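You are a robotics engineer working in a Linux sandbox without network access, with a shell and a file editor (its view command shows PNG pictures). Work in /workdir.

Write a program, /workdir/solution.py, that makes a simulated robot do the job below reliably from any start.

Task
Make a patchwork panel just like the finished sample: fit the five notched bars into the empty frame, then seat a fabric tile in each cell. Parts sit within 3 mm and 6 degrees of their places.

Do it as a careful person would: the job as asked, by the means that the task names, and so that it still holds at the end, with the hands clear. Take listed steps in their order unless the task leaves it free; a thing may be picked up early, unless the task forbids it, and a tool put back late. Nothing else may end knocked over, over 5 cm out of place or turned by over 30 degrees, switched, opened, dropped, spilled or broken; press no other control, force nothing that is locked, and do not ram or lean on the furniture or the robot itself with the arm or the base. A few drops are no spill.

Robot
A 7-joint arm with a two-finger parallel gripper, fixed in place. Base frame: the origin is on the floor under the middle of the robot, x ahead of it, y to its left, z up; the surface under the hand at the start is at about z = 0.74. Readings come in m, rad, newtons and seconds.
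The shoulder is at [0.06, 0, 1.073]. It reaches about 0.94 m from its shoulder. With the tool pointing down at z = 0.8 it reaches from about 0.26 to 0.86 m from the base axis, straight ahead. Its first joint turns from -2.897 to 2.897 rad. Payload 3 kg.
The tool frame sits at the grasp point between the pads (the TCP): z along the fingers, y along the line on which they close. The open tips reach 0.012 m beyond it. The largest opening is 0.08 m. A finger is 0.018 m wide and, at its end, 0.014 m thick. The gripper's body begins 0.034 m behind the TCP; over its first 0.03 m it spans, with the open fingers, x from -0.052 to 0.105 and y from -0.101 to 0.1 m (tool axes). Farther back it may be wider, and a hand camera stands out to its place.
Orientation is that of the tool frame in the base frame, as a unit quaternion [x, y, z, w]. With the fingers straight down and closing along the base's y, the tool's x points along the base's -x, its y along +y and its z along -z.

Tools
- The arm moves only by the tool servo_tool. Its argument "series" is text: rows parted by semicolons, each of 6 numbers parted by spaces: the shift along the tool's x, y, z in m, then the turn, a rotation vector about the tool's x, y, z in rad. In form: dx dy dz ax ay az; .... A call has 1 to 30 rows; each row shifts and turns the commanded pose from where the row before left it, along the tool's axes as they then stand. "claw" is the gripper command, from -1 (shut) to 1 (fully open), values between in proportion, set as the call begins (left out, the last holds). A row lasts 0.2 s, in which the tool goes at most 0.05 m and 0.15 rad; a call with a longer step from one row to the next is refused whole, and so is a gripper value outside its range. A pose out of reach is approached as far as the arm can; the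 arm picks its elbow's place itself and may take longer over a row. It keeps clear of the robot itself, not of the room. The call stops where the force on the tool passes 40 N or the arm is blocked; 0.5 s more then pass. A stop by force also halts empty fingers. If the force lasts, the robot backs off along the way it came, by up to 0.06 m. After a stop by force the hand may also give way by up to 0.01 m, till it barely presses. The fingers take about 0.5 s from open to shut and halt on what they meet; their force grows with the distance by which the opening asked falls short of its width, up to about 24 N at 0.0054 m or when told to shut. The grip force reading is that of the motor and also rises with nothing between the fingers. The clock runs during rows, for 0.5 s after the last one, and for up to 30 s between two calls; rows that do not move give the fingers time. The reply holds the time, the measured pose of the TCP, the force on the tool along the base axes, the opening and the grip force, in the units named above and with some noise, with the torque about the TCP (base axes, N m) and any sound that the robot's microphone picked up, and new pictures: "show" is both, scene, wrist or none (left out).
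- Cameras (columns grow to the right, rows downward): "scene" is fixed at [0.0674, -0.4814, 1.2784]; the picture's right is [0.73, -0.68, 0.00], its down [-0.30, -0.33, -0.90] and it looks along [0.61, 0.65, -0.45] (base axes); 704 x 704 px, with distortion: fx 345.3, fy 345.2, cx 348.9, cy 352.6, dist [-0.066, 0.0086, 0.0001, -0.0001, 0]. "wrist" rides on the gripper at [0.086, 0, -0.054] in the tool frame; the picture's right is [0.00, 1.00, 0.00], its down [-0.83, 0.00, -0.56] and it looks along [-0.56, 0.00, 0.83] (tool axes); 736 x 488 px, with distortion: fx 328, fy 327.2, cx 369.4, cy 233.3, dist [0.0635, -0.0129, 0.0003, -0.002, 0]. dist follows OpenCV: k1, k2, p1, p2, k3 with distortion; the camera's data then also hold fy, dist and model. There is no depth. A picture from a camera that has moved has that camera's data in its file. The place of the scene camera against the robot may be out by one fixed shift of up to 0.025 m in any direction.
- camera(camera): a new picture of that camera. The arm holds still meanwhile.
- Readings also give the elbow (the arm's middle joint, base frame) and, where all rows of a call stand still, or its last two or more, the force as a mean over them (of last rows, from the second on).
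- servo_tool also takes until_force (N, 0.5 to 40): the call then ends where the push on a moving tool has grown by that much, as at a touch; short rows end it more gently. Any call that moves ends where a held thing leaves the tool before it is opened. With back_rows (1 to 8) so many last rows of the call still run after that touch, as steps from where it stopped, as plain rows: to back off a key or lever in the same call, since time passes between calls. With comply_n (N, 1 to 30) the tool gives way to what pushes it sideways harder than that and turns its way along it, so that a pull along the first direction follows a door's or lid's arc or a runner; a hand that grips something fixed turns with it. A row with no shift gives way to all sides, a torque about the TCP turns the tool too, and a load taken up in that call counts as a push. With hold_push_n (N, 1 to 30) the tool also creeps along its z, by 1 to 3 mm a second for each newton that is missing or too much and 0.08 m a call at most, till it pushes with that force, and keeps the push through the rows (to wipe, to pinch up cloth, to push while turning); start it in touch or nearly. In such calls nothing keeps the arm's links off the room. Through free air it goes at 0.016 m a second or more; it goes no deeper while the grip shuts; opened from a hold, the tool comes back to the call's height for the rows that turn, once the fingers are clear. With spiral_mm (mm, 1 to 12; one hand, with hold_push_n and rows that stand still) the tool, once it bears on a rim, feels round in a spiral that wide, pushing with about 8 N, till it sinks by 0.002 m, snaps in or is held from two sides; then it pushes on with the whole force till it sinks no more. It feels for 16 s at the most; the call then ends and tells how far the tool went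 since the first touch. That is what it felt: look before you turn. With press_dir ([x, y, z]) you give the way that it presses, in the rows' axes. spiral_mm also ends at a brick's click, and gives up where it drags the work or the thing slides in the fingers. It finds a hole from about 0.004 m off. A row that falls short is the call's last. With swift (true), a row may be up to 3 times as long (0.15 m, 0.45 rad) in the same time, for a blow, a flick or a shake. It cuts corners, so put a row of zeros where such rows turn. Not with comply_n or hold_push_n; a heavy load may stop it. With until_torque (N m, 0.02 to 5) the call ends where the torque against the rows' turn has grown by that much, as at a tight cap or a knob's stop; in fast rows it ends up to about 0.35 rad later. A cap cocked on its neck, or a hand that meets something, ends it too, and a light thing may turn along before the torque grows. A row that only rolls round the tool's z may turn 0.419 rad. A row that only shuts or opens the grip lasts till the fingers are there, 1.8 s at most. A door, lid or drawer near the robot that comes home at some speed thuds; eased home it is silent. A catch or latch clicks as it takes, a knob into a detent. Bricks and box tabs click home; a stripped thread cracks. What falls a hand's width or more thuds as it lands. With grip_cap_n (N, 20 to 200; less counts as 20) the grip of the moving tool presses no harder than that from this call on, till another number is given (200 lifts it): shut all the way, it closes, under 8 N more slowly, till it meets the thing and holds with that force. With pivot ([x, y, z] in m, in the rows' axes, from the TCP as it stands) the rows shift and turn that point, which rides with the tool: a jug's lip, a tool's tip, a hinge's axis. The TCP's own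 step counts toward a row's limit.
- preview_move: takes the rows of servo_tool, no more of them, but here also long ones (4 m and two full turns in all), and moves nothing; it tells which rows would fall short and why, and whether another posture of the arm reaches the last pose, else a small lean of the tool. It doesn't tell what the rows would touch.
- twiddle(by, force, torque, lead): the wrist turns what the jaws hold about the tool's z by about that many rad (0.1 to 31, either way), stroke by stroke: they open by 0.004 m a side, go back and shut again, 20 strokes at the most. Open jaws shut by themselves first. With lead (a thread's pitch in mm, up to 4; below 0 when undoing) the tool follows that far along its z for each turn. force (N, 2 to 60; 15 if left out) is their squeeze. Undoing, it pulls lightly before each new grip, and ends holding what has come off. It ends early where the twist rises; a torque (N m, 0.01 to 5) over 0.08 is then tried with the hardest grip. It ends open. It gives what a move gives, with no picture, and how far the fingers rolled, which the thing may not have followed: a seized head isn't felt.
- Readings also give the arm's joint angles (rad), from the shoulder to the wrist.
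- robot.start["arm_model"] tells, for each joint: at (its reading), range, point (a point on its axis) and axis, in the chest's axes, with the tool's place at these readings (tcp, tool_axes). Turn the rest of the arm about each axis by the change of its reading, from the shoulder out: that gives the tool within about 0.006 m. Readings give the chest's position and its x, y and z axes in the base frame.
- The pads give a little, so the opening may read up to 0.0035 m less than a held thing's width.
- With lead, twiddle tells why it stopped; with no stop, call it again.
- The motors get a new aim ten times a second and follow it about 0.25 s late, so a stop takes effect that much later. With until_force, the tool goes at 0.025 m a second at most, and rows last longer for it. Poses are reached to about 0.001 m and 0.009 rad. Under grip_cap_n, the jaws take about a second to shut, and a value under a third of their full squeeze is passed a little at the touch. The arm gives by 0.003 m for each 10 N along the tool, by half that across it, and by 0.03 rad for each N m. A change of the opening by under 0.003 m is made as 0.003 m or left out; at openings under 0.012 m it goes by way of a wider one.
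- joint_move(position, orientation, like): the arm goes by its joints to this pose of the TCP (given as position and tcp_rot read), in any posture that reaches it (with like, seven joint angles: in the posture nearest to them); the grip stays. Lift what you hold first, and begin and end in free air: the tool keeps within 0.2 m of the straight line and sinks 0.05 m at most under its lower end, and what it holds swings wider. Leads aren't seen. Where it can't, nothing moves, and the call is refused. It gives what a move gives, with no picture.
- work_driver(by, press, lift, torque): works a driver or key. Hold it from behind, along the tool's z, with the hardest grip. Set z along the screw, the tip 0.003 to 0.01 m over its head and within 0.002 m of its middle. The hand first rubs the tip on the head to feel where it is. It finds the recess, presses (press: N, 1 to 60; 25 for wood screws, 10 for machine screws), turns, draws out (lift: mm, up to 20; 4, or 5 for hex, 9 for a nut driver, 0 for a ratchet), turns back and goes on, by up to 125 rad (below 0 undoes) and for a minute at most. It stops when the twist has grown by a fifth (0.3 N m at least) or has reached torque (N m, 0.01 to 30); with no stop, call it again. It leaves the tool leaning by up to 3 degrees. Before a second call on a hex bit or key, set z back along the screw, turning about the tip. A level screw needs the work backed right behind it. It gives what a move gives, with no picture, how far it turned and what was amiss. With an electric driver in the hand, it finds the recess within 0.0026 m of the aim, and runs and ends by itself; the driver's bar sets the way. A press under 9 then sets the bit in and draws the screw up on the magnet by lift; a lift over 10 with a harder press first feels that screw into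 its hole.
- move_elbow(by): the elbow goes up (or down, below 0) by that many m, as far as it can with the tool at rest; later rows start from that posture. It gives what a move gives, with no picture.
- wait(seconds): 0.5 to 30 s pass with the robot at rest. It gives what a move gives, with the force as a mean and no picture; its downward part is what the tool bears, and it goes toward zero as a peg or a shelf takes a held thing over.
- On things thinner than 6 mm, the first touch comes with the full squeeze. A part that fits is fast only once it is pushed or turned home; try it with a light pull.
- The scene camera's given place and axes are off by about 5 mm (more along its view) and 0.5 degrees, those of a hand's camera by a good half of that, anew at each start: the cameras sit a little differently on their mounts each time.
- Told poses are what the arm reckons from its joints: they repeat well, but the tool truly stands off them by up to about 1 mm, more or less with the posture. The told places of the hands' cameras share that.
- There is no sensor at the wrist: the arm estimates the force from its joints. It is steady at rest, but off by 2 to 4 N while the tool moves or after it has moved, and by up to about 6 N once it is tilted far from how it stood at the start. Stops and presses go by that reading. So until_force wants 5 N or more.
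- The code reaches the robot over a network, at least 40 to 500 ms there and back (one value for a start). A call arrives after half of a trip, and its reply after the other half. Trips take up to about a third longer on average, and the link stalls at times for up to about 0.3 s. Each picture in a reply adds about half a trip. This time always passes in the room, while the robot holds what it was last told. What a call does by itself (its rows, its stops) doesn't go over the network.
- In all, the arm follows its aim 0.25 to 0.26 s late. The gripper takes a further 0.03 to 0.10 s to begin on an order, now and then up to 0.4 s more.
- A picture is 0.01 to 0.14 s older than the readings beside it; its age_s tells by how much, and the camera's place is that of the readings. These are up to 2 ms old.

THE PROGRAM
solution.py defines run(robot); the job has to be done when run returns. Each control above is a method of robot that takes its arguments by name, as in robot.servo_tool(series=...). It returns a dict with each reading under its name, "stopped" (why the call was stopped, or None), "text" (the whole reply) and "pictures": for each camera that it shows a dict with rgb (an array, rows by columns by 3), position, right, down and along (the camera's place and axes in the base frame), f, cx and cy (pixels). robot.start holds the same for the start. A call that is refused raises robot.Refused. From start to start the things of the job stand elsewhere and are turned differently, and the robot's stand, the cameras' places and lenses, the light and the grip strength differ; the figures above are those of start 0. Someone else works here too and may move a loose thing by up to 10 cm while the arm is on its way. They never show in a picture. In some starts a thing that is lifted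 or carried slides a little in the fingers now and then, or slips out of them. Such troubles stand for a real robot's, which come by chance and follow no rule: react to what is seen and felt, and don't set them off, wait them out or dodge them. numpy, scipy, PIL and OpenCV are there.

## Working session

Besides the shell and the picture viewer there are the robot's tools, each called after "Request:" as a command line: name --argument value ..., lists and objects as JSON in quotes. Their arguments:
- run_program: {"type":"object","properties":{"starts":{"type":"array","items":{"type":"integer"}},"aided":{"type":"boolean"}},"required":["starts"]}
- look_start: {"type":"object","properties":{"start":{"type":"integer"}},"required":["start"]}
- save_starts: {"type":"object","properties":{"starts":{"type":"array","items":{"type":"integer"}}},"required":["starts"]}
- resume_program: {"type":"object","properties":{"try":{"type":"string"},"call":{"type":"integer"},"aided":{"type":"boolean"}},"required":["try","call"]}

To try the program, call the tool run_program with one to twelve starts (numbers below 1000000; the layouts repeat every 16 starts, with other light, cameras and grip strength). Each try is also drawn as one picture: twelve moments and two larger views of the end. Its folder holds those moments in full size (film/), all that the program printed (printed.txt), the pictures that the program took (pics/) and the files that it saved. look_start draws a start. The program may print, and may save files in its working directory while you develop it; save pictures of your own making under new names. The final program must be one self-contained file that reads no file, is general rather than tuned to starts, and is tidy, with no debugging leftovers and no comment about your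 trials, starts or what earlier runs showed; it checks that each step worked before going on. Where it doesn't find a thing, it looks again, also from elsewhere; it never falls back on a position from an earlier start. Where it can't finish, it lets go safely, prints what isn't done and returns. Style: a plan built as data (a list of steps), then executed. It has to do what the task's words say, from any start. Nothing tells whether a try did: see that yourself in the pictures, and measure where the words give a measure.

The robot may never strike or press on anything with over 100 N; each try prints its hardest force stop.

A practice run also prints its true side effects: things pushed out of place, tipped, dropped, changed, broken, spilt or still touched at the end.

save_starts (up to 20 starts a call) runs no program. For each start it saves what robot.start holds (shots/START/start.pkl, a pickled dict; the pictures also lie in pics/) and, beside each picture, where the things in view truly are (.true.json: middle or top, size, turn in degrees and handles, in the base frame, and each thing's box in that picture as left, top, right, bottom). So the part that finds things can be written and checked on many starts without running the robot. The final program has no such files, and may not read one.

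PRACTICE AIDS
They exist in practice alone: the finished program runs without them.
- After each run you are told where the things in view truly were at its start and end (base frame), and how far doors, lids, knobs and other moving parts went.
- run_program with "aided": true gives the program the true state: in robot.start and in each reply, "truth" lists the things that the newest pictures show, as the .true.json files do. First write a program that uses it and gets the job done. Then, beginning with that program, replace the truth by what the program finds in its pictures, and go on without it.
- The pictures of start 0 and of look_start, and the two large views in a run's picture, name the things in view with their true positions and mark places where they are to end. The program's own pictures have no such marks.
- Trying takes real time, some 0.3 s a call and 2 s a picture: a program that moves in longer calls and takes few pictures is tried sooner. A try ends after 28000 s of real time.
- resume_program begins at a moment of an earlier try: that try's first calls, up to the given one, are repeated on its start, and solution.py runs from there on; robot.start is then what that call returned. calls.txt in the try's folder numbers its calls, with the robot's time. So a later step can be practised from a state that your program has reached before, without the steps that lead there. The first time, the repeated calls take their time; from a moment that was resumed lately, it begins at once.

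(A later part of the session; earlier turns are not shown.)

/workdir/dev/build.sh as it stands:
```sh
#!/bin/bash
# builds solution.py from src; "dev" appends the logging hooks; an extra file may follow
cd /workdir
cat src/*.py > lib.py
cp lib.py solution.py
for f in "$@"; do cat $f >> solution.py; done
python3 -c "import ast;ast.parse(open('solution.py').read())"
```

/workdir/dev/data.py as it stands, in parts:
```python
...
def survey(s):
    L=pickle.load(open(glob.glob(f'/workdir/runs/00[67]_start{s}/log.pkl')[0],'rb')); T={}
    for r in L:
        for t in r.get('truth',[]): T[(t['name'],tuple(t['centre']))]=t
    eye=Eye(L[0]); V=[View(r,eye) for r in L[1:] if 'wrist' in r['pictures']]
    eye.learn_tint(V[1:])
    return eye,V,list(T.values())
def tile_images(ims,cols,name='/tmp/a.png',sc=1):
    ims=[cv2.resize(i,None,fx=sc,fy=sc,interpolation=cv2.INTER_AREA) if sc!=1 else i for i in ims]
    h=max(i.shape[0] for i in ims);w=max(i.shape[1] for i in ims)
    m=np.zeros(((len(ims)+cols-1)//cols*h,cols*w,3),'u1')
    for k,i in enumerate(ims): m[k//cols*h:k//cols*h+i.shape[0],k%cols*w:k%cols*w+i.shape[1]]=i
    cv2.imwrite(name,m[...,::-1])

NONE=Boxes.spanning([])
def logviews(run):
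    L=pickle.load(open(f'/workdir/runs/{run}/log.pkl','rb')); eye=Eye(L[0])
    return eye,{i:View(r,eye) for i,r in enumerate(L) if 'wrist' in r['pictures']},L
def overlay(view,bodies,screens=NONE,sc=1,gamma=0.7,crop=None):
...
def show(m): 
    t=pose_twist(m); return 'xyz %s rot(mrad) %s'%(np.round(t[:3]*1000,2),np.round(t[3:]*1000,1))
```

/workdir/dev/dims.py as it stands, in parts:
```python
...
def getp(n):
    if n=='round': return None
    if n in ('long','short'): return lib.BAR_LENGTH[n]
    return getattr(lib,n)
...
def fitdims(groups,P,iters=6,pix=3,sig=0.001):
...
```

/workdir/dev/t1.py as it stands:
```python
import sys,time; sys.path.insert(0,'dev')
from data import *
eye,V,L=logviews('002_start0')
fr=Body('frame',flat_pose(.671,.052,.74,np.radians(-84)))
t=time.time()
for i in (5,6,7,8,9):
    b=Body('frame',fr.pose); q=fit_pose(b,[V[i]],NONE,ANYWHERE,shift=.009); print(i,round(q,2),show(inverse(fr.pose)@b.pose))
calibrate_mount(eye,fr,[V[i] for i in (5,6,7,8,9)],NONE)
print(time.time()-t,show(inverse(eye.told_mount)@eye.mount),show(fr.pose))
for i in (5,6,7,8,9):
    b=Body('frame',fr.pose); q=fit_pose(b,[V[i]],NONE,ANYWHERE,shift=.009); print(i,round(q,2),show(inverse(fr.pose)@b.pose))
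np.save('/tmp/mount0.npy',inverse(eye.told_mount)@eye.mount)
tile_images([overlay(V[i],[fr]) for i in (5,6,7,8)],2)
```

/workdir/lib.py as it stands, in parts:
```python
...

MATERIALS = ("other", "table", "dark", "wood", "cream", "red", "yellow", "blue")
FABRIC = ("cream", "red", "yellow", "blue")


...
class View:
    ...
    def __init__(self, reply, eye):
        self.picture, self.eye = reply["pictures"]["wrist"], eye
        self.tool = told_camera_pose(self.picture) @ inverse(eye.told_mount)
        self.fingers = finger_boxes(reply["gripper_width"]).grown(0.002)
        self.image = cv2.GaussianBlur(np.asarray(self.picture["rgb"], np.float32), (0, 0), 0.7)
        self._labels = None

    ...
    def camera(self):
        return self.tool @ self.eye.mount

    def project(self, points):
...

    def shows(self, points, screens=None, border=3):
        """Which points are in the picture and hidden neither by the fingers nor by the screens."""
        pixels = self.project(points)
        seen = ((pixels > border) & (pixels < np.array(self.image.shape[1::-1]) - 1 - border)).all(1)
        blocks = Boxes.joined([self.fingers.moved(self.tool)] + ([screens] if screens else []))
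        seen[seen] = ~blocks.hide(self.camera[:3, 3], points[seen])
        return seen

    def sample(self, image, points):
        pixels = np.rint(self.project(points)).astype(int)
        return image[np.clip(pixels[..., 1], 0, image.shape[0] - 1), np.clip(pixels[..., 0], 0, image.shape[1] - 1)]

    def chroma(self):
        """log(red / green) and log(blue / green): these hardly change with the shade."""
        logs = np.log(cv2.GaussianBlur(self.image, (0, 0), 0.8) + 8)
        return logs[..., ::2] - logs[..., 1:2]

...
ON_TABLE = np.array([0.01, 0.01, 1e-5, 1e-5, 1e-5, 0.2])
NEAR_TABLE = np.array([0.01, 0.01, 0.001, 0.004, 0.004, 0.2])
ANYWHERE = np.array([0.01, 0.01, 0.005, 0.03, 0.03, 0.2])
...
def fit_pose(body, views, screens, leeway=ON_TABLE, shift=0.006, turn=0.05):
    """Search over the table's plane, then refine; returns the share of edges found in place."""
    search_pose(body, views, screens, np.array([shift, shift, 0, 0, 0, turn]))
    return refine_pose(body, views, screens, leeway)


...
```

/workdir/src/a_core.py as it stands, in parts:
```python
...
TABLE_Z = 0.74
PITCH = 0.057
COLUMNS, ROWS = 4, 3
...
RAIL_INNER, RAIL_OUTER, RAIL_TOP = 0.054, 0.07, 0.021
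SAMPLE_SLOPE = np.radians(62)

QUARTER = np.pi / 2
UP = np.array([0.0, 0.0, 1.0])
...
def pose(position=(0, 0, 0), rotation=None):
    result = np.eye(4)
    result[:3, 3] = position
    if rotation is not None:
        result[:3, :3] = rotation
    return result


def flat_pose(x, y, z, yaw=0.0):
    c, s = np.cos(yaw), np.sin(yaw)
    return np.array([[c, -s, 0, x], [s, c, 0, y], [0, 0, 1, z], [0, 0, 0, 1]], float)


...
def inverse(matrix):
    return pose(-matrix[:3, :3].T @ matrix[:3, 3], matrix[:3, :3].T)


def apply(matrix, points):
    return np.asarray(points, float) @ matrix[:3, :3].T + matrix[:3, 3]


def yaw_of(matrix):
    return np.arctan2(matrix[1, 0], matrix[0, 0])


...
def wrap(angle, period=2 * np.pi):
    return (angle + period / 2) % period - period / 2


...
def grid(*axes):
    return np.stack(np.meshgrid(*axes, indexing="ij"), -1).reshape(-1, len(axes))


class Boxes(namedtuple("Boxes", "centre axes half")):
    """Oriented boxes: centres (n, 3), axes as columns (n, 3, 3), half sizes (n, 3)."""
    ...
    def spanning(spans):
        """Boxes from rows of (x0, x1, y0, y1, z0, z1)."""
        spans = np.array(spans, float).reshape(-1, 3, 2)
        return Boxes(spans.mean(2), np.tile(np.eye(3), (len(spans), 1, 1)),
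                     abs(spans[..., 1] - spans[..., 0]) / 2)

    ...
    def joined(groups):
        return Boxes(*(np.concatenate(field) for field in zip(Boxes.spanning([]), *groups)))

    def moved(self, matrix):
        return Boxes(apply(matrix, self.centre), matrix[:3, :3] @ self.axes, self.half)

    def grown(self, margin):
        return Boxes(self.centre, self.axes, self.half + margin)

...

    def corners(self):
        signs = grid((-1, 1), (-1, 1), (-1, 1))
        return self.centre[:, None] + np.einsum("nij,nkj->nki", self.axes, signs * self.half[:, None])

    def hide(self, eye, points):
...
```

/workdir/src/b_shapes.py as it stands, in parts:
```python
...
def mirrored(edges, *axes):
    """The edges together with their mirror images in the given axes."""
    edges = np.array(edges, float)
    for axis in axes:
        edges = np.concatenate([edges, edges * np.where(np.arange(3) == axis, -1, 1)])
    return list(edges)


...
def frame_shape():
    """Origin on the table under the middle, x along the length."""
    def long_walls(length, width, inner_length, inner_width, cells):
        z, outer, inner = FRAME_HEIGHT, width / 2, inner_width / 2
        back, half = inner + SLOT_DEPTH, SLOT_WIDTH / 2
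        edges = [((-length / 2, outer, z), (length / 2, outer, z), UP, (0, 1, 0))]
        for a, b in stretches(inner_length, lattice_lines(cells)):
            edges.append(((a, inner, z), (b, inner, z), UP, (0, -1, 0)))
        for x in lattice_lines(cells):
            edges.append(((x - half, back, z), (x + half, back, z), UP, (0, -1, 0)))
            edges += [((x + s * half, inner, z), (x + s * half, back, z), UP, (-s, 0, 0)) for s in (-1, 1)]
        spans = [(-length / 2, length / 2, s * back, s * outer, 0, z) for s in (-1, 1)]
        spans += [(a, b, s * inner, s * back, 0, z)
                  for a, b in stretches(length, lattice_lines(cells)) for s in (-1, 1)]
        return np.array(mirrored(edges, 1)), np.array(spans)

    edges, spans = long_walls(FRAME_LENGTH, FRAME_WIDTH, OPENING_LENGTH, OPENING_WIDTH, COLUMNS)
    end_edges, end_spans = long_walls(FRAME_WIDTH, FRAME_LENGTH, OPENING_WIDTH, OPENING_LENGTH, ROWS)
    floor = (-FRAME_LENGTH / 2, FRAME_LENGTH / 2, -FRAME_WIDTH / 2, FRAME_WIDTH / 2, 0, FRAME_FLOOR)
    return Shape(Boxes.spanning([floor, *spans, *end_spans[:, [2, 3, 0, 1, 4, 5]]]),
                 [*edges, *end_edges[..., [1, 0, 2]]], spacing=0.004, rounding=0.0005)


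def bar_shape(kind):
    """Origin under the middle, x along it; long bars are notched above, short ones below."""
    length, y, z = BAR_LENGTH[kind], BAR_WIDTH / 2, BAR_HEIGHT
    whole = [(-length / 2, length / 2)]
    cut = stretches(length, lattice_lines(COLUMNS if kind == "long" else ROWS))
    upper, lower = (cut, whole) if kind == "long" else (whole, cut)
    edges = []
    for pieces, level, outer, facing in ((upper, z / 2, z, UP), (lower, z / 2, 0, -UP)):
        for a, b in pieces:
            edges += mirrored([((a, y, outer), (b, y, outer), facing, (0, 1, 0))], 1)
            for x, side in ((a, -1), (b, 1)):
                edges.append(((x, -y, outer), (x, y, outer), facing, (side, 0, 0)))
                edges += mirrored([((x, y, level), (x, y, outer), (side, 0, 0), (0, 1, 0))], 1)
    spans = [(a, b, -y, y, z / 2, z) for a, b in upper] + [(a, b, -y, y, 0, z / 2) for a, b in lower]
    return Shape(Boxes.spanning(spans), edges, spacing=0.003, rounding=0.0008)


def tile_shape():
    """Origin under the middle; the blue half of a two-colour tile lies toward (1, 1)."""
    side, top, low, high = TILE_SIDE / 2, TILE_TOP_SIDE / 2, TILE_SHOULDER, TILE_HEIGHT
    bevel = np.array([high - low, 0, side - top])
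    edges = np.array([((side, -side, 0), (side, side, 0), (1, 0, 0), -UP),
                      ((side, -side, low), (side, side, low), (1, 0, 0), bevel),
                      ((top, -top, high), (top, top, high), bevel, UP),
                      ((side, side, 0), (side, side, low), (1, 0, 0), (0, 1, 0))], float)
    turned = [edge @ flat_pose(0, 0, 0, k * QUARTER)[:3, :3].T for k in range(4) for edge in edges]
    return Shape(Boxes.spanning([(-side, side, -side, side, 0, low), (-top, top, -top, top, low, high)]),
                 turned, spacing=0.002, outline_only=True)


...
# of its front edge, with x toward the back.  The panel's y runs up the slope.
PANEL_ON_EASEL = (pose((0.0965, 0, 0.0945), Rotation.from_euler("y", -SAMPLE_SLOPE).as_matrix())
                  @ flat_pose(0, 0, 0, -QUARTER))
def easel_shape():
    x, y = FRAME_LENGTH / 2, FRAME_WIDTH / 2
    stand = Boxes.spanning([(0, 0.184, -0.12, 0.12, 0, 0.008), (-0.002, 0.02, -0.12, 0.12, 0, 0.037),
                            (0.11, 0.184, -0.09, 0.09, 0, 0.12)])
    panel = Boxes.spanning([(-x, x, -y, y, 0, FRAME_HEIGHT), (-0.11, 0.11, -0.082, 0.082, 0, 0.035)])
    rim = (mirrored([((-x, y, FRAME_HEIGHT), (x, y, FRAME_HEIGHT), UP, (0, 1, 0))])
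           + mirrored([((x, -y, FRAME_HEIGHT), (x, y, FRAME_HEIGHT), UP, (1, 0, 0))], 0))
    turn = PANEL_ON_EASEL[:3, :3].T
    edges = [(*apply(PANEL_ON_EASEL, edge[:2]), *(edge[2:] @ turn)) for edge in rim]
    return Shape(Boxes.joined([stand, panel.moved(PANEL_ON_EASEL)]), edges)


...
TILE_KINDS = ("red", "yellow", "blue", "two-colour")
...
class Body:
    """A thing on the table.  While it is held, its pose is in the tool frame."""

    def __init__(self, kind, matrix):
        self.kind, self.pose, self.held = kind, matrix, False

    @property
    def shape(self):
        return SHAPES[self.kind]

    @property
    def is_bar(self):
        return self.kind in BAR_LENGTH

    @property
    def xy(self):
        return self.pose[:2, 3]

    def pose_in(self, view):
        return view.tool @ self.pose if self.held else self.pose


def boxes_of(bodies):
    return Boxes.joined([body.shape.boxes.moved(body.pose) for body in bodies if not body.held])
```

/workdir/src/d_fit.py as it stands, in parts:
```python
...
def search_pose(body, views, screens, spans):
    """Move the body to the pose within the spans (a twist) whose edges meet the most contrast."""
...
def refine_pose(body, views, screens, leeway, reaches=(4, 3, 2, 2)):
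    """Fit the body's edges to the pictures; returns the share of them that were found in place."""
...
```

View /tmp/a.png

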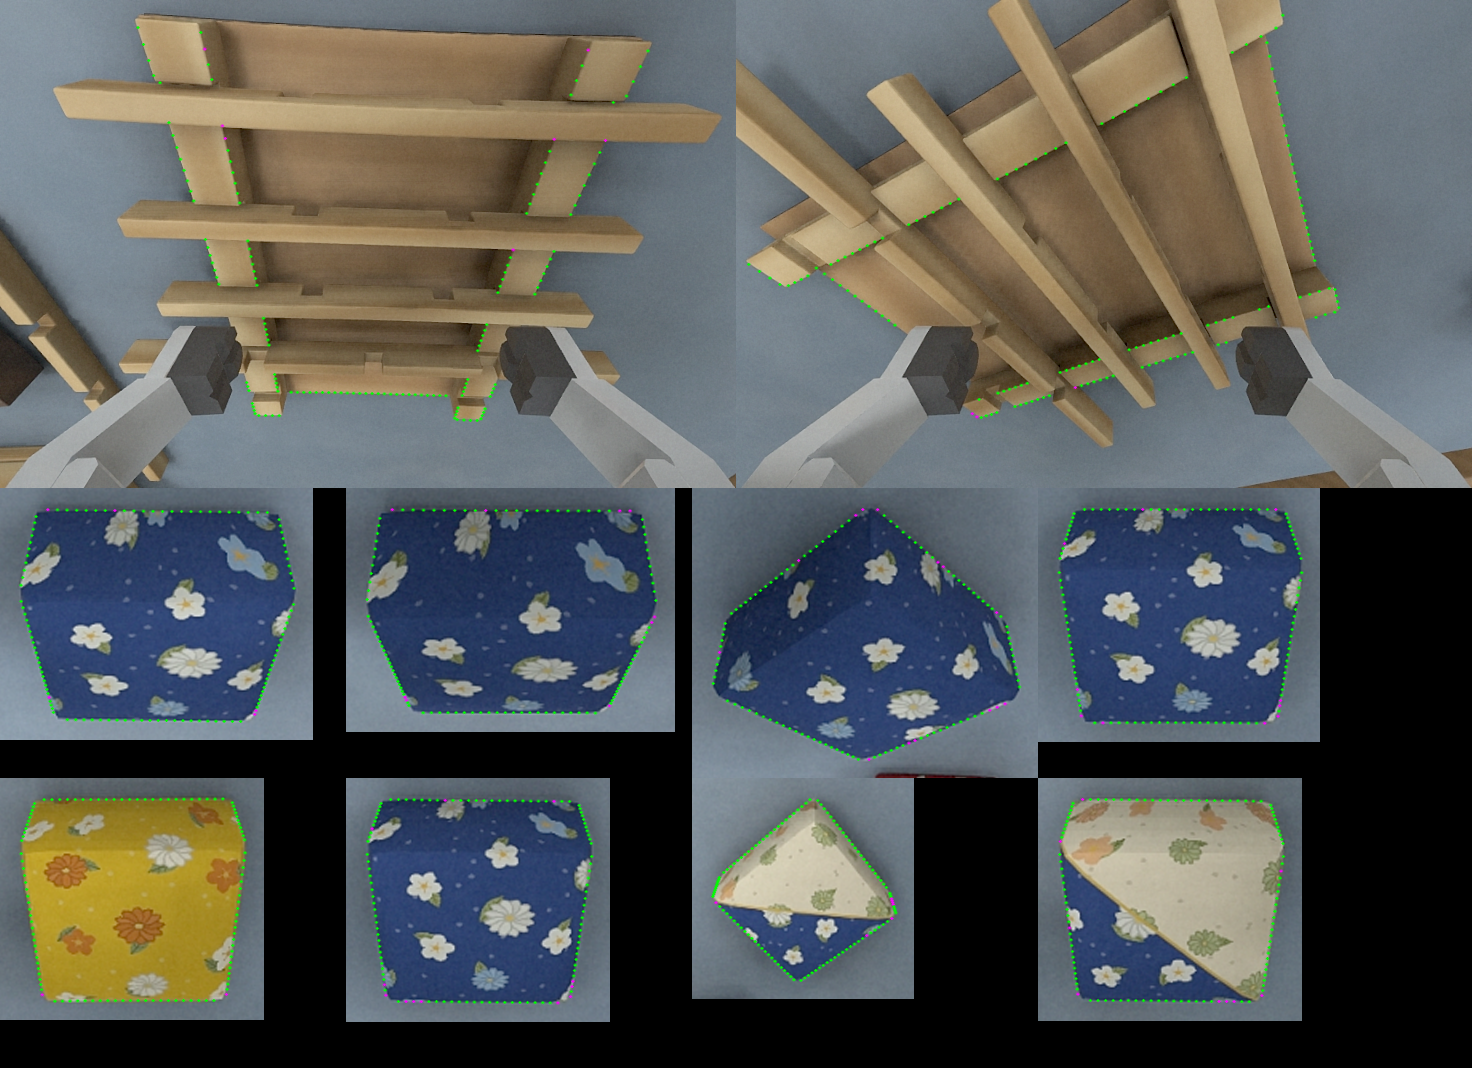

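```bash
cd /workdir && python3 - <<'E'
s=open('src/a_core.py').read()
a=s.index('PITCH = 0.057'); b=s.index('SAMPLE_SLOPE')
s=s[:a]+'''PITCH = 0.0572
COLUMNS, ROWS = 4, 3
FRAME_LENGTH, FRAME_WIDTH, FRAME_HEIGHT = 0.2568, 0.1996, 0.024
FRAME_FLOOR = 0.010
OPENING_LENGTH, OPENING_WIDTH = 0.2208, 0.1636
SLOT_WIDTH, SLOT_DEPTH = 0.0088, 0.008
BAR_WIDTH, BAR_HEIGHT = 0.008, 0.014
BAR_LENGTH = {"long": 0.236, "short": 0.1788}
TILE_SIDE, TILE_HEIGHT = 0.0475, 0.0245
TILE_SHOULDER, TILE_BROW, TILE_BROW_SIDE = 0.0211, 0.0227, 0.0447
RACK_LENGTH, RACK_WIDTH, RACK_PLATE, RACK_PITCH, RACK_SEAT = 0.2, 0.15, 0.006, 0.04, 0.015
RAIL_INNER, RAIL_OUTER, RAIL_TOP = 0.052, 0.068, 0.0205
'''+s[b:]
open('src/a_core.py','w').write(s)
s=open('src/b_shapes.py').read()
s=s.replace("TILE_TOP_SIDE / 2, TILE_SHOULDER, TILE_HEIGHT","TILE_BROW_SIDE / 2, TILE_SHOULDER, TILE_BROW")
s=s.replace("(-top, top, -top, top, low, high)]),","(-0.018, 0.018, -0.018, 0.018, low, TILE_HEIGHT)]),")
s=s.replace("spacing=0.004, rounding=0.0005)","spacing=0.004, rounding=0.0003)").replace("spacing=0.003, rounding=0.0008)","spacing=0.003, rounding=0.0006)")
open('src/b_shapes.py','w').write(s)
E
dev/build.sh; python3 dev/t1.py | tail -6
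cat > dev/t2.py <<'E'
import sys; sys.path.insert(0,'dev')
from dims import *
eye,V,L=logviews('002_start0'); eye.mount=eye.told_mount@np.load('/tmp/mount0.npy')
r=np.radians(-92.25)
bars=[Body('long',flat_pose(.723,.381,.755,r))]+[Body('short',flat_pose(x,y,.755,r)) for x,y in ((.683,.3825),(.6432,.384),(.6032,.3857))]
rack=Body('rack',flat_pose(.683,.383,.74,r))
vs=[V[i] for i in (1,2,3,4)]
print(fit_pose(rack,vs,boxes_of(bars)),show(rack.pose))
G=[]
for b in bars:
    sc=boxes_of([rack]+[o for o in bars if o is not b])
    print(fit_pose(b,vs,sc,NEAR_TABLE,shift=.003,turn=.02),show(b.pose))
    for v in vs:
        c=Body(b.kind,b.pose); G.append((c,[v],sc,NEAR_TABLE/3))
fitdims(G,{n:getp(n)+1e-6 for n in 'long short BAR_WIDTH BAR_HEIGHT SLOT_WIDTH'.split()}|{'round':.0005})
P={n:getp(n)+1e-5 for n in 'RACK_LENGTH RACK_WIDTH RACK_PLATE RAIL_INNER RAIL_OUTER RAIL_TOP'.split()}
fitdims([(rack,vs,boxes_of(bars),ON_TABLE)],P,pix=4,sig=.005)
eye,V,L=logviews('004_start0'); eye.mount=eye.told_mount@np.load('/tmp/mount0.npy')
t=Body('blue',flat_pose(.4295,.406,.74,np.radians(-1)))
vs=[V[i] for i in (16,17,18,19)]
print(fit_pose(t,vs,NONE,NEAR_TABLE,shift=.004),show(t.pose))
G=[(Body('blue',t.pose),[v],NONE,NEAR_TABLE/3) for v in vs]
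for i in (21,22,26,27):
    b=Body('blue',inverse(V[21 if i<24 else 26].tool)@t.pose); b.held=True
    print(i,fit_pose(b,[V[i]],NONE,ANYWHERE,shift=.003),show(b.pose@flat_pose(0,0,0,0)),np.round(b.pose[:3,:3],4)[[0,0,1],[1,2,2]])
fitdims(G,{n:getp(n)+1e-5 for n in 'TILE_SIDE TILE_BROW TILE_SHOULDER TILE_BROW_SIDE'.split()},pix=4,sig=.003)
E
python3 dev/t2.py | sed 's/np.float64//g'
```

```text
0.212083101272583 xyz [-0.46  2.07  1.65] rot(mrad) [-4.7 -2.  -2.3] xyz [669.59  51.55 739.69] rot(mrad) [    0.      0.  -1467.6]
5 0.99 xyz [-0.06  0.08 -0.37] rot(mrad) [-2.1 -1.2 -0.6]
6 0.99 xyz [ 0.46  0.5  -0.05] rot(mrad) [-2.   0.2 -0.1]
7 0.99 xyz [-0.04  0.09  0.01] rot(mrad) [ 0.7 -1.7  0.1]
8 1.0 xyz [ 0.1  -0.25 -0.42] rot(mrad) [-2.7 -1.7 -1. ]
9 1.0 xyz [ 0.52  0.05 -0.56] rot(mrad) [ 0.1 -1.1  0.2]
0.6381381381381381 xyz [682.35 382.37 740.  ] rot(mrad) [   -0.     -0.  -1610.3]
0.8587412587412587 xyz [723.13 381.07 754.24] rot(mrad) [   -0.1    -2.5 -1610.9]
0.8768996960486323 xyz [683.13 382.52 754.24] rot(mrad) [    0.9    -2.5 -1610. ]
0.9382911392405063 xyz [643.15 384.08 754.15] rot(mrad) [   -0.1    -2.3 -1610.1]
0.8825448613376835 xyz [603.   385.75 754.23] rot(mrad) [   -0.4    -2.  -1610.2]
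2598 med 0.174 {'long': ((235.84), (0.43)), 'short': ((179.44), (0.16)), 'BAR_WIDTH': ((7.93), (0.06)), 'BAR_HEIGHT': ((13.36), (0.08)), 'SLOT_WIDTH': ((9.03), (0.11)), 'round': ((0.46), (0.14))}
683 med 0.178 {'RACK_LENGTH': ((199.76), (0.22)), 'RACK_WIDTH': ((149.9), (0.28)), 'RACK_PLATE': ((5.54), (0.14)), 'RAIL_INNER': ((51.86), (0.04)), 'RAIL_OUTER': ((67.86), (0.06)), 'RAIL_TOP': ((19.84), (0.07))}
0.8506493506493507 xyz [429.65 406.13 739.39] rot(mrad) [-0.   1.7 -5. ]
21 0.9634146341463414 xyz [ 0.62 -0.18 29.63] rot(mrad) [    4.1 -3137.2    -3.9] [-0.0026 -0.0044  0.0025]
22 0.9382716049382716 xyz [ 0.59 -0.17 29.64] rot(mrad) [    3.3 -3136.     -2.7] [-0.0021 -0.0056  0.0017]
26 0.9404761904761905 xyz [ 0.88 -0.2  17.88] rot(mrad) [    5.8 -3139.     -2.8] [-0.0037 -0.0026  0.0018]
27 0.9404761904761905 xyz [ 0.82 -0.22 17.87] rot(mrad) [    6.6 -3140.     -5.8] [-0.0042 -0.0016  0.0037]
454 med 0.236 {'TILE_SIDE': ((47.47), (0.1)), 'TILE_BROW': ((22.78), (0.22)), 'TILE_SHOULDER': ((20.99), (0.13)), 'TILE_BROW_SIDE': ((44.11), (0.8))}
```

```bash
cd /workdir
cat > dev/t3.py <<'E'
import sys; sys.path.insert(0,'dev')
from dims import *
eye,V,L=logviews('002_start0'); eye.mount=eye.told_mount@np.load('/tmp/mount0.npy')
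eye2,V2,L=logviews('004_start0'); eye2.mount=eye2.told_mount@np.load('/tmp/mount0.npy')
v=V[9]
def ray(v,u):
    p=v.picture; K=np.array([[p['f'],0,p['cx']],[0,p['fy'],p['cy']],[0,0,1]])
    x=cv2.undistortPoints(np.array([[u]],float),K,np.array(p['dist']))[0,0]
    return v.camera[:3,3],v.camera[:3,:3]@np.r_[x,1]
def onz(v,u,z):
    o,d=ray(v,u); return o+d*(z-o[2])/d[2]
a,b=onz(v,(226,139),.74),onz(v,(529,134),.74); print(a,b,np.linalg.norm(a-b))
yaw=np.arctan2(*(b-a)[1::-1])-QUARTER
E0=flat_pose(*((a+b)/2),yaw)
p=Body('frame',E0@PANEL_ON_EASEL)
vs=[V[8],V[9],V[14]]+[V2[i] for i in (9,10,11,12)]
for k in range(3):
    search_pose(p,vs[:3],NONE,np.array([.006,.012,.012,0,0,0])); print(refine_pose(p,vs,NONE,ANYWHERE*2,(6,4,3,2)))
M=inverse(E0)@p.pose@flat_pose(0,0,0,QUARTER); print(M[:3,3],Rotation.from_matrix(M[:3,:3]).as_euler('zyx',degrees=True),show(E0))
e=Body('easel',E0)
ims=[]
for v in [V[9],V2[9],V2[10],V2[12]]:
    im=overlay(v,[p])
    for c in e.shape.boxes.moved(E0).corners()[:3]:
        for i in range(8):
            for j in range(i):
                if bin(i^j).count('1')==1:
                    cv2.polylines(im,[np.int32(v.project(np.linspace(c[i],c[j],8)))],False,(255,0,0))
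    ims.append(im)
tile_images(ims,2)
E
python3 dev/t3.py
```

```text
[ 0.8568 -0.0648  0.74  ] [0.8519 0.175  0.74  ] 0.23983175270569435
0.6442085832948777
0.6443726937269373
0.6425276752767528
[0.094  0.0006 0.0959] [ -0.5404 -59.8235  -0.55  ] xyz [854.39  55.13 740.  ] rot(mrad) [ 0.   0.  20.5]
```

View /tmp/a.png

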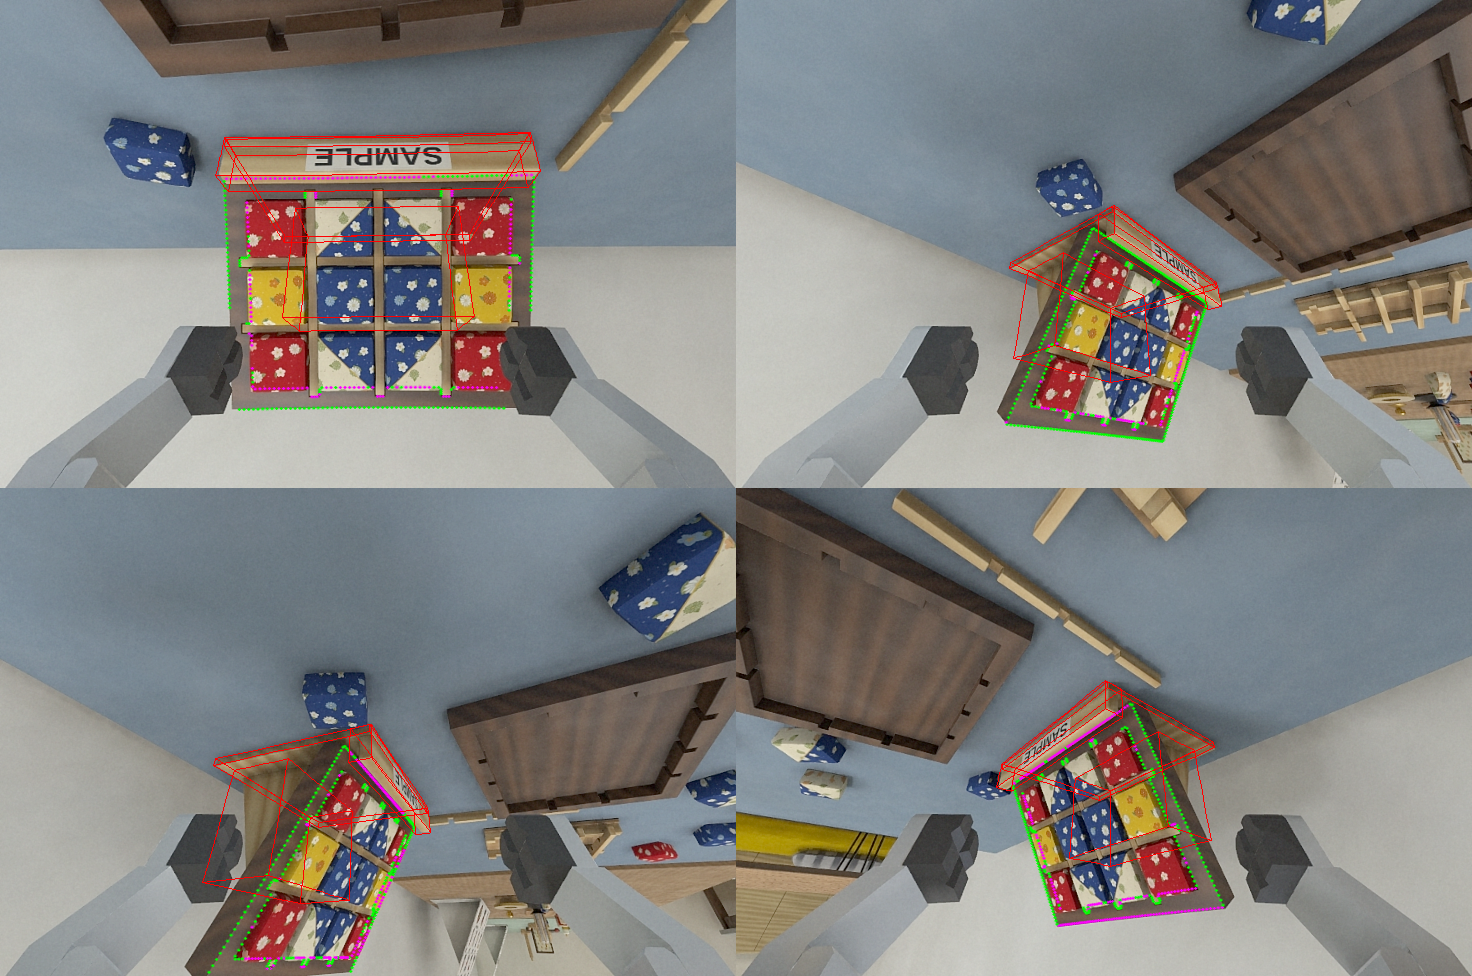

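```bash
cd /workdir && python3 - <<'E'
s=open('src/a_core.py').read()
s=s.replace("np.radians(62)","np.radians(60)")
s=s.replace('''    def corners(self):
        signs = grid((-1, 1), (-1, 1), (-1, 1))
        return self.centre[:, None] + np.einsum("nij,nkj->nki", self.axes, signs * self.half[:, None])
''','''    def lattice(self, count=2):
        """For each box, count ** 3 points that fill it; by default its corners."""
        steps = grid(*[np.linspace(-1, 1, count)] * 3)
        return self.centre[:, None] + np.einsum("nij,nkj->nki", self.axes, steps * self.half[:, None])
''')
open('src/a_core.py','w').write(s)
s=open('src/b_shapes.py').read()
s=s.replace("(0.0965, 0, 0.0945)","(0.094, 0, 0.096)").replace("(0.11, 0.184, -0.09, 0.09, 0, 0.12)","(0.07, 0.184, -0.1, 0.1, 0, 0.05), (0.12, 0.16, -0.1, 0.1, 0, 0.14)")
s=s.replace('''    rim = (mirrored([((-x, y, FRAME_HEIGHT), (x, y, FRAME_HEIGHT), UP, (0, 1, 0))])
           + mirrored([((x, -y, FRAME_HEIGHT), (x, y, FRAME_HEIGHT), UP, (1, 0, 0))], 0))
''','''    rim = mirrored([((0, y, FRAME_HEIGHT), (x, y, FRAME_HEIGHT), UP, (0, 1, 0)),
                    ((x, -y, FRAME_HEIGHT), (x, y, FRAME_HEIGHT), UP, (1, 0, 0))], 0)
''')
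s=s.replace('''    """A thing on the table.  While it is held, its pose is in the tool frame."""

    def __init__(self, kind, matrix):
        self.kind, self.pose, self.held = kind, matrix, False
''','''    """A thing on the table.  While it is held, its pose is in the tool frame."""

    def __init__(self, kind, matrix):
        self.kind, self.pose, self.held = kind, matrix, False
''')
open('src/b_shapes.py','w').write(s)

s=open('src/c_view.py').read()
s=s.replace('''MATERIALS = ("other", "table", "dark", "wood", "cream", "red", "yellow", "blue")
FABRIC = ("cream", "red", "yellow", "blue")
''','''OTHER, TABLE, DARK, WOOD, CREAM, RED, YELLOW, BLUE, HIDDEN = range(9)
''')
a=s.index('    @property\n    def labels')
s=s[:a]+'''    def materials(self, screens):
        """For each pixel its material; HIDDEN at the border, the fingers and the screens."""
        if self._materials is None:
            a, b = np.moveaxis(self.chroma() - self.eye.tint, 2, 0)
            warmth, pink = a - b, a + b
            rules = {RED: (a > 0.75) & (b > -0.55), YELLOW: b < -0.95, BLUE: warmth < -0.3,
                     TABLE: (abs(warmth) < 0.16) & (abs(pink) < 0.14),
                     DARK: (warmth > 0.2) & (pink > -0.02), WOOD: warmth > 0.56, CREAM: warmth > 0.3}
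            self._materials = np.select(list(rules.values()), list(rules), OTHER).astype(np.uint8)
        result, camera = self._materials.copy(), self.camera
        result[[0, -1]] = result[:, [0, -1]] = HIDDEN
        for points in Boxes.joined([self.fingers.moved(self.tool), screens]).lattice(9):
            local = apply(inverse(camera), points)
            points = points[np.hypot(local[:, 0], local[:, 1]) < 3 * local[:, 2]]
            if len(points):
                cv2.fillConvexPoly(result, cv2.convexHull(np.int32(np.rint(self.project(points)))), HIDDEN)
        return result

    def faces(self, points):
        """Which points of the table lie near enough and steeply enough below the camera."""
        offset = self.camera[:3, 3] - points
        return np.hypot(offset[..., 0], offset[..., 1]) < 1.25 * offset[..., 2]


'''
s=s.replace("self._labels = None","self._materials = None")
s=s.replace("Boxes.joined([self.fingers.moved(self.tool)] + ([screens] if screens else []))","Boxes.joined([self.fingers.moved(self.tool), screens])")
s=s.replace("def shows(self, points, screens=None, border=3):","def shows(self, points, screens=NOTHING, border=3):")
open('src/c_view.py','w').write(s)
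s=open('src/a_core.py').read()
s=s.rstrip()+"\n\n\nNOTHING = Boxes.spanning([])\n\n\n"
open('src/a_core.py','w').write(s)
E
cat > src/e_scene.py <<'E'
# ------------------------------------------------------------ finding things

def likeness(*materials, partly=()):
    """For each material, how much it speaks for a probe's being in the right place."""
    scores = np.zeros(HIDDEN + 1)
    scores[list(partly)], scores[list(materials)], scores[HIDDEN] = 0.6, 1.0, 0.55
    return scores


def outline_points(length, width, z, count):
    share = np.linspace(-0.5, 0.5, count)
    return np.r_[grid(share * length, (-width / 2, width / 2), z), grid((-length / 2, length / 2), share[1:-1] * width, z)]


class Template:
    """Groups of probe points on and around a thing, each with the materials that it should show."""

    def __init__(self, groups, yaws, step, seeds, accept):
        self.yaws, self.step, self.seeds, self.accept = yaws, step, seeds, accept
        self.points = np.concatenate([points for points, _ in groups])
        self.likeness = np.concatenate([np.tile(scores, (len(points), 1)) for points, scores in groups])
        self.weights = np.concatenate([np.full(len(points), 1 / len(points)) for points, _ in groups])

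    def scores(self, view, materials, places, stride=1):
        """How well the thing would fit the picture at each place (x, y, yaw), from 0 to 1."""
        x, y, z = self.points[::stride].T
        c, s = np.cos(places[:, 2:]), np.sin(places[:, 2:])
        points = np.stack(np.broadcast_arrays(places[:, :1] + c * x - s * y, places[:, 1:2] + s * x + c * y, TABLE_Z + z), -1)
        matches = self.likeness[::stride][np.arange(len(x)), view.sample(materials, points)]
        return matches @ self.weights[::stride] / self.weights[::stride].sum()

    def best_place(self, view, screens):
        """The best score in this view, with its pose."""
        materials = view.materials(screens)
        spots = grid(np.arange(0.15, 1.05, self.step), np.arange(-0.8, 0.8, self.step), [TABLE_Z + self.points[0, 2]])
        spots = spots[view.faces(spots) | (self.seeds is None)]
        spots = spots[np.isin(view.sample(materials, spots), self.seeds or range(HIDDEN))]
        if not len(spots):
            return 0.0, np.eye(4)
        places = np.c_[np.repeat(spots[:, :2], len(self.yaws), 0), np.tile(self.yaws, len(spots))]
        for stride, keep in ((13, 3000), (1, 1)):
            scores = np.concatenate([self.scores(view, materials, part, stride)
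                                     for part in np.array_split(places, 1 + len(places) // 20000)])
            places = places[np.argsort(-scores)[:keep]]
        places = places + grid(*[np.linspace(-1, 1, 9)] * 3) * (self.step, self.step, self.yaws[1] - self.yaws[0])
        scores = self.scores(view, materials, places)
        x, y, yaw = places[scores > scores.max() - 0.004].mean(0)
        return scores.max(), flat_pose(x, y, TABLE_Z, yaw)


def cell_pose(column, row):
    """A tile's place, seen from the frame."""
    return flat_pose((column - (COLUMNS - 1) / 2) * PITCH, (row - (ROWS - 1) / 2) * PITCH, FRAME_FLOOR)


def make_templates():
    bare, dark, wood = likeness(TABLE), likeness(DARK, partly=[WOOD]), likeness(WOOD, partly=[DARK, CREAM])
    fabric, solid = likeness(RED, YELLOW, BLUE, CREAM, partly=[WOOD, DARK, OTHER]), likeness(*range(DARK, HIDDEN))
    half_turn, across = np.radians(np.arange(-90, 90, 6)), np.linspace(-0.5, 0.5, 5)
    rim = outline_points(FRAME_LENGTH - 0.014, FRAME_WIDTH - 0.014, [FRAME_HEIGHT], 14)
    cells = np.concatenate([apply(cell_pose(*cell), grid((-0.012, 0.012), (-0.012, 0.012), [TILE_BROW]))
                            for cell in grid(range(COLUMNS), range(ROWS))])
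    templates = {
        "easel": Template([(apply(PANEL_ON_EASEL, cells), fabric), (apply(PANEL_ON_EASEL, rim[rim[:, 1] > -0.08]), dark),
                           (grid([0], np.linspace(-0.11, 0.11, 12), (0.004, 0.012)), wood)],
                          np.radians(np.arange(-60, 61, 6)), 0.012, None, 0.75),
        "frame": Template([(cells, solid), (rim, dark),
                           (outline_points(FRAME_LENGTH + 0.04, FRAME_WIDTH + 0.04, [0.012], 12), bare)],
                          half_turn, 0.01, list(range(DARK, HIDDEN)), 0.83),
        "rack": Template([(grid(across * 0.1, across * 0.15, [RACK_PLATE]), wood),
                          (outline_points(RACK_WIDTH - 0.008, RACK_LENGTH - 0.008, [RACK_PLATE], 12), wood),
                          (outline_points(RACK_WIDTH + 0.03, RACK_LENGTH + 0.03, [0.01], 12), bare)],
                         half_turn, 0.008, [WOOD, DARK], 0.8),
        "red": Template([(outline_points(0.043, 0.043, (0.002, 0.02), 4), fabric),
                         (grid(across * 0.03, across * 0.03, [TILE_BROW]), fabric),
                         (outline_points(0.078, 0.078, [0.012], 6), bare)],
                        np.radians(np.arange(-45, 45, 10)), 0.005, [RED, YELLOW, BLUE, CREAM], 0.8)}
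    for kind, length in BAR_LENGTH.items():
        along = np.linspace(-0.48, 0.48, 20) * length
        ends = grid((-1, 1), (-1, 0, 1), [1]) * (length / 2, 0.002, 0.006)
        templates[kind] = Template([(grid(along, [0], (0.004, 0.007)), wood), (ends * (0.95, 1, 1), wood),
                                    (grid(along, (-0.018, 0.018), [0.007]), bare), (ends * (1.15, 1, 1), bare)],
                                   np.radians(np.arange(-90, 90, 2.5)), 0.004, [WOOD], 0.84)
    return {**dict.fromkeys(TILE_KINDS, templates["red"]), **templates}


TEMPLATES = make_templates()


def read_tile(matrix, views, screens=NOTHING):
    """The kind of the tile at this pose and the pose turned to suit it, or (None, pose)."""
    spots = grid(*[np.linspace(-0.019, 0.019, 10)] * 2, [TILE_BROW + 0.001])
    seen = np.array([view.sample(view.materials(screens), apply(matrix, spots)) for view in views])
    visible = (seen != HIDDEN).sum(0)
    if (visible > 0).mean() < 0.7:
        return None, matrix
    share = {material: (seen == material).sum(0)[visible > 0] / visible[visible > 0] for material in (RED, YELLOW, BLUE, CREAM)}
    scores = [(share[material].mean(), kind, 0) for material, kind in zip((RED, YELLOW, BLUE), TILE_KINDS)]
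    for turns in range(4):
        blue_side = spots[visible > 0] @ flat_pose(0, 0, 0, turns * QUARTER)[:3, :3] @ (1, 1, 0) > 0
        scores.append((np.where(blue_side, share[BLUE], share[CREAM]).mean(), "two-colour", turns))
    score, kind, turns = max(scores)
    return (kind if score > 0.5 else None), matrix @ flat_pose(0, 0, 0, turns * QUARTER)


def bounds_of(bodies):
    """Few boxes that cover the bodies, to screen them off in a picture."""
    groups = []
    for body in bodies:
        boxes = body.shape.boxes
        if body.kind != "easel":
            corners = boxes.lattice().reshape(-1, 3)
            boxes = Boxes.spanning(np.c_[corners.min(0), corners.max(0)])
        groups.append(boxes.moved(body.pose).grown(0.002))
    return Boxes.joined(groups)


class Scene:
    """What stands on the table, kept up to date from each look at it."""

    def __init__(self):
        self.bodies = []
        self.bare_spots = np.zeros((0, 3))

    def all_of(self, *kinds):
        return [body for body in self.bodies if body.kind in kinds]

    def besides(self, *bodies):
        return [body for body in self.bodies if body not in bodies]

    def racked(self, body):
        return body.is_bar and body.pose[2, 3] > TABLE_Z + RACK_SEAT - 0.003

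    def update(self, views):
        """Measure the known things again, forget those that have left, and add new ones."""
        for body in list(self.bodies):
            if not self.racked(body) and not self.confirm(body, views):
                self.bodies.remove(body)
        for kind in ("easel", "frame", "rack"):
            if not self.all_of(kind):
                self.discover(kind, views)
        for rack in self.all_of("rack"):
            self.read_rack(rack, views)
        for kind in (*BAR_LENGTH, TILE_KINDS[0]):
            while self.discover(kind, views):
                pass

    def facing(self, body, views):
        """The views that show most of the body, from a useful side."""
        points = apply(body.pose, body.shape.point)
        return [view for view in views if view.shows(points).mean() > 0.6
                and (body.kind == "easel" or view.faces(body.pose[:3, 3]))]

    def confirm(self, body, views):
        """False if the pictures show that the body is not where it was."""
        views, others = self.facing(body, views), self.besides(body)
        if not views or body.kind == "easel":
            return True
        trial = Body(body.kind, body.pose)
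        if fit_pose(trial, views, boxes_of(others)) > 0.6:
            body.pose = trial.pose
            return body.kind not in TILE_KINDS or read_tile(body.pose, views)[0] in (body.kind, None)
        return False

    def discover(self, kind, views):
        """Add the thing of this kind that best explains what is left in the pictures."""
        template, screens = TEMPLATES[kind], bounds_of(self.bodies)
        for _ in range(3):
            score, matrix = max((template.best_place(view, screens) for view in views), key=lambda found: found[0])
            if score < template.accept:
                break
            body = Body(kind, matrix)
            near = self.facing(body, views)
            share = fit_pose(body, near, boxes_of(self.bodies), shift=0.008, turn=0.15 if kind in TILE_KINDS else 0.04) if near else 0
            if share > 0.45 and kind in TILE_KINDS:
                body.kind, body.pose = read_tile(body.pose, near)
            if DEBUG: print('  discover', kind, body.kind, round(score, 2), round(share, 2), len(near), np.round(body.xy, 3), np.round(np.degrees(yaw_of(body.pose))))
            if share > 0.45 and body.kind:
                self.bodies.append(body)
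                return True
            screens = Boxes.joined([screens, bounds_of([Body(kind, matrix)])])
        else:
            return False
        if DEBUG: print('  rest', kind, round(score, 2), np.round(matrix[:2, 3], 3))
        return False

    def read_rack(self, rack, views):
        """Tell from the run of wood along each slot which bar lies in it."""
        line = grid(np.arange(-0.15, 0.15, 0.001), [0], [BAR_HEIGHT / 2])
        for slot in range(-2, 3):
            seat = rack.pose @ flat_pose(0, slot * RACK_PITCH, RACK_SEAT)
            runs = []
            for view in self.facing(rack, views):
                seen = view.sample(view.materials(NOTHING), apply(seat, line))
                ends = np.nonzero(~np.isin(seen, (WOOD, DARK, CREAM)) & (abs(line[:, 0]) > 0.07))[0]
                before, after = ends[ends < len(line) // 2], ends[ends > len(line) // 2]
                if len(before) and len(after) and HIDDEN not in (seen[before[-1]], seen[after[0]]):
                    runs.append(line[[before[-1], after[0]], 0])
            if not runs:
                continue
            start, end = min(runs, key=lambda run: run[1] - run[0])
            self.bodies = [body for body in self.bodies if not (
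                self.racked(body) and abs(apply(inverse(seat), body.pose[:3, 3])[1]) < RACK_PITCH / 2)]
            if DEBUG: print('  slot', slot, np.round(np.diff(runs).T * 1000), round((start + end) * 500))
            if end - start > BAR_LENGTH["short"] - 0.004:
                kind = "long" if end - start > BAR_LENGTH["long"] - 0.01 else "short"
                bar = Body(kind, seat @ flat_pose((start + end) / 2, 0, 0))
                search_pose(bar, self.facing(rack, views), boxes_of(self.bodies), np.array([0.008, 0.002, 0, 0, 0, 0]))
                share = refine_pose(bar, self.facing(rack, views), boxes_of(self.bodies), ON_TABLE)
                if DEBUG: print('     ', kind, round(share, 2))
                self.bodies.append(bar)


DEBUG = False
E
dev/build.sh
cat > dev/t4.py <<'E'
import sys,time; sys.path.insert(0,'dev')
from data import *
import lib
lib.DEBUG=len(sys.argv)<=3
for s in map(int,sys.argv[1:]):
    eye,V,T=survey(s); sc=Scene(); t=time.time(); sc.update(V)
    from collections import Counter
    out=[];used=set()
    for tr in T:
        k=tr['name'].split()[0]; k={'empty':'frame'}.get(k,k)
        c=[b for b in sc.bodies if b.kind==k]
        if not c: out.append(('MISSING',k)); continue
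        b=min(c,key=lambda b:np.linalg.norm(b.xy-tr['centre'][:2])); d=np.linalg.norm(b.xy-tr['centre'][:2])
        a=np.degrees(wrap(yaw_of(b.pose)-np.radians(tr['yaw']),{'frame':np.pi,'long':np.pi,'short':np.pi}.get(k,QUARTER)))
        if d>0.007 or abs(a)>2.5: out.append((k,tr['centre'],round(d*1000),round(a,1)))
    c=Counter(b.kind for b in sc.bodies); want=Counter({'easel':1,'frame':1,'rack':1,'long':2,'short':3,'red':4,'yellow':2,'blue':2,'two-colour':4})
    pat=''
    for e in sc.all_of('easel'):
        P=e.pose@PANEL_ON_EASEL
        for r in range(3):
            for col in range(4):
                k,m=read_tile(P@cell_pose(col,r),sc.facing(e,V)); pat+=str(k)[0] if k!='two-colour' else str(round(yaw_of(inverse(P)@m)/QUARTER)%4)
            pat+='/'
    print(s,'%.1fs'%(time.time()-t),'extra',dict(c-want),'lack',dict(want-c),pat,out,flush=True)
E
python3 dev/t4.py 16
```

```text
  discover easel easel 0.94 1.0 1 [0.852 0.057] 0.0
  discover frame frame 0.95 0.65 3 [0.671 0.052] -84.0
  discover rack rack 1.0 0.73 4 [0.684 0.384] -92.0
  slot -2 [[186. 184.]] 1
      short 0.82
  slot -1 [[186. 189.]] 1
      short 0.79
  slot 0 [[184. 188.]] 1
      short 0.58
  slot 1 [[244. 246.]] 1
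      long 0.75
  slot 2 [[146. 154.]] -3
  discover long long 1.0 0.73 4 [0.767 0.217] -1.0
  rest long 0.78 [ 0.157 -0.319]
  rest short 0.77 [ 0.414 -0.628]
  discover red yellow 0.99 0.79 3 [0.408 0.301] 22.0
  discover red red 0.98 0.74 4 [ 0.537 -0.214] -29.0
  discover red red 0.96 0.83 3 [ 0.468 -0.011] 33.0
  discover red two-colour 0.96 0.7 4 [0.503 0.194] -50.0
  discover red red 0.96 0.67 3 [ 0.512 -0.323] 33.0
  discover red two-colour 0.96 0.74 4 [ 0.677 -0.272] -172.0
  discover red blue 0.96 0.77 2 [0.43  0.407] -1.0
  discover red red 0.96 0.86 1 [0.492 0.506] -48.0
  discover red yellow 0.96 0.96 2 [ 0.338 -0.085] 15.0
  discover red two-colour 0.95 0.82 3 [ 0.483 -0.127] -17.0
  discover red two-colour 0.95 0.7 2 [ 0.648 -0.147] -53.0
  discover red blue 0.93 0.76 4 [ 0.866 -0.119] -18.0
  rest red 0.59 [ 0.569 -0.54 ]
16 4.3s extra {} lack {} r01r/ybby/r32r/ []
```

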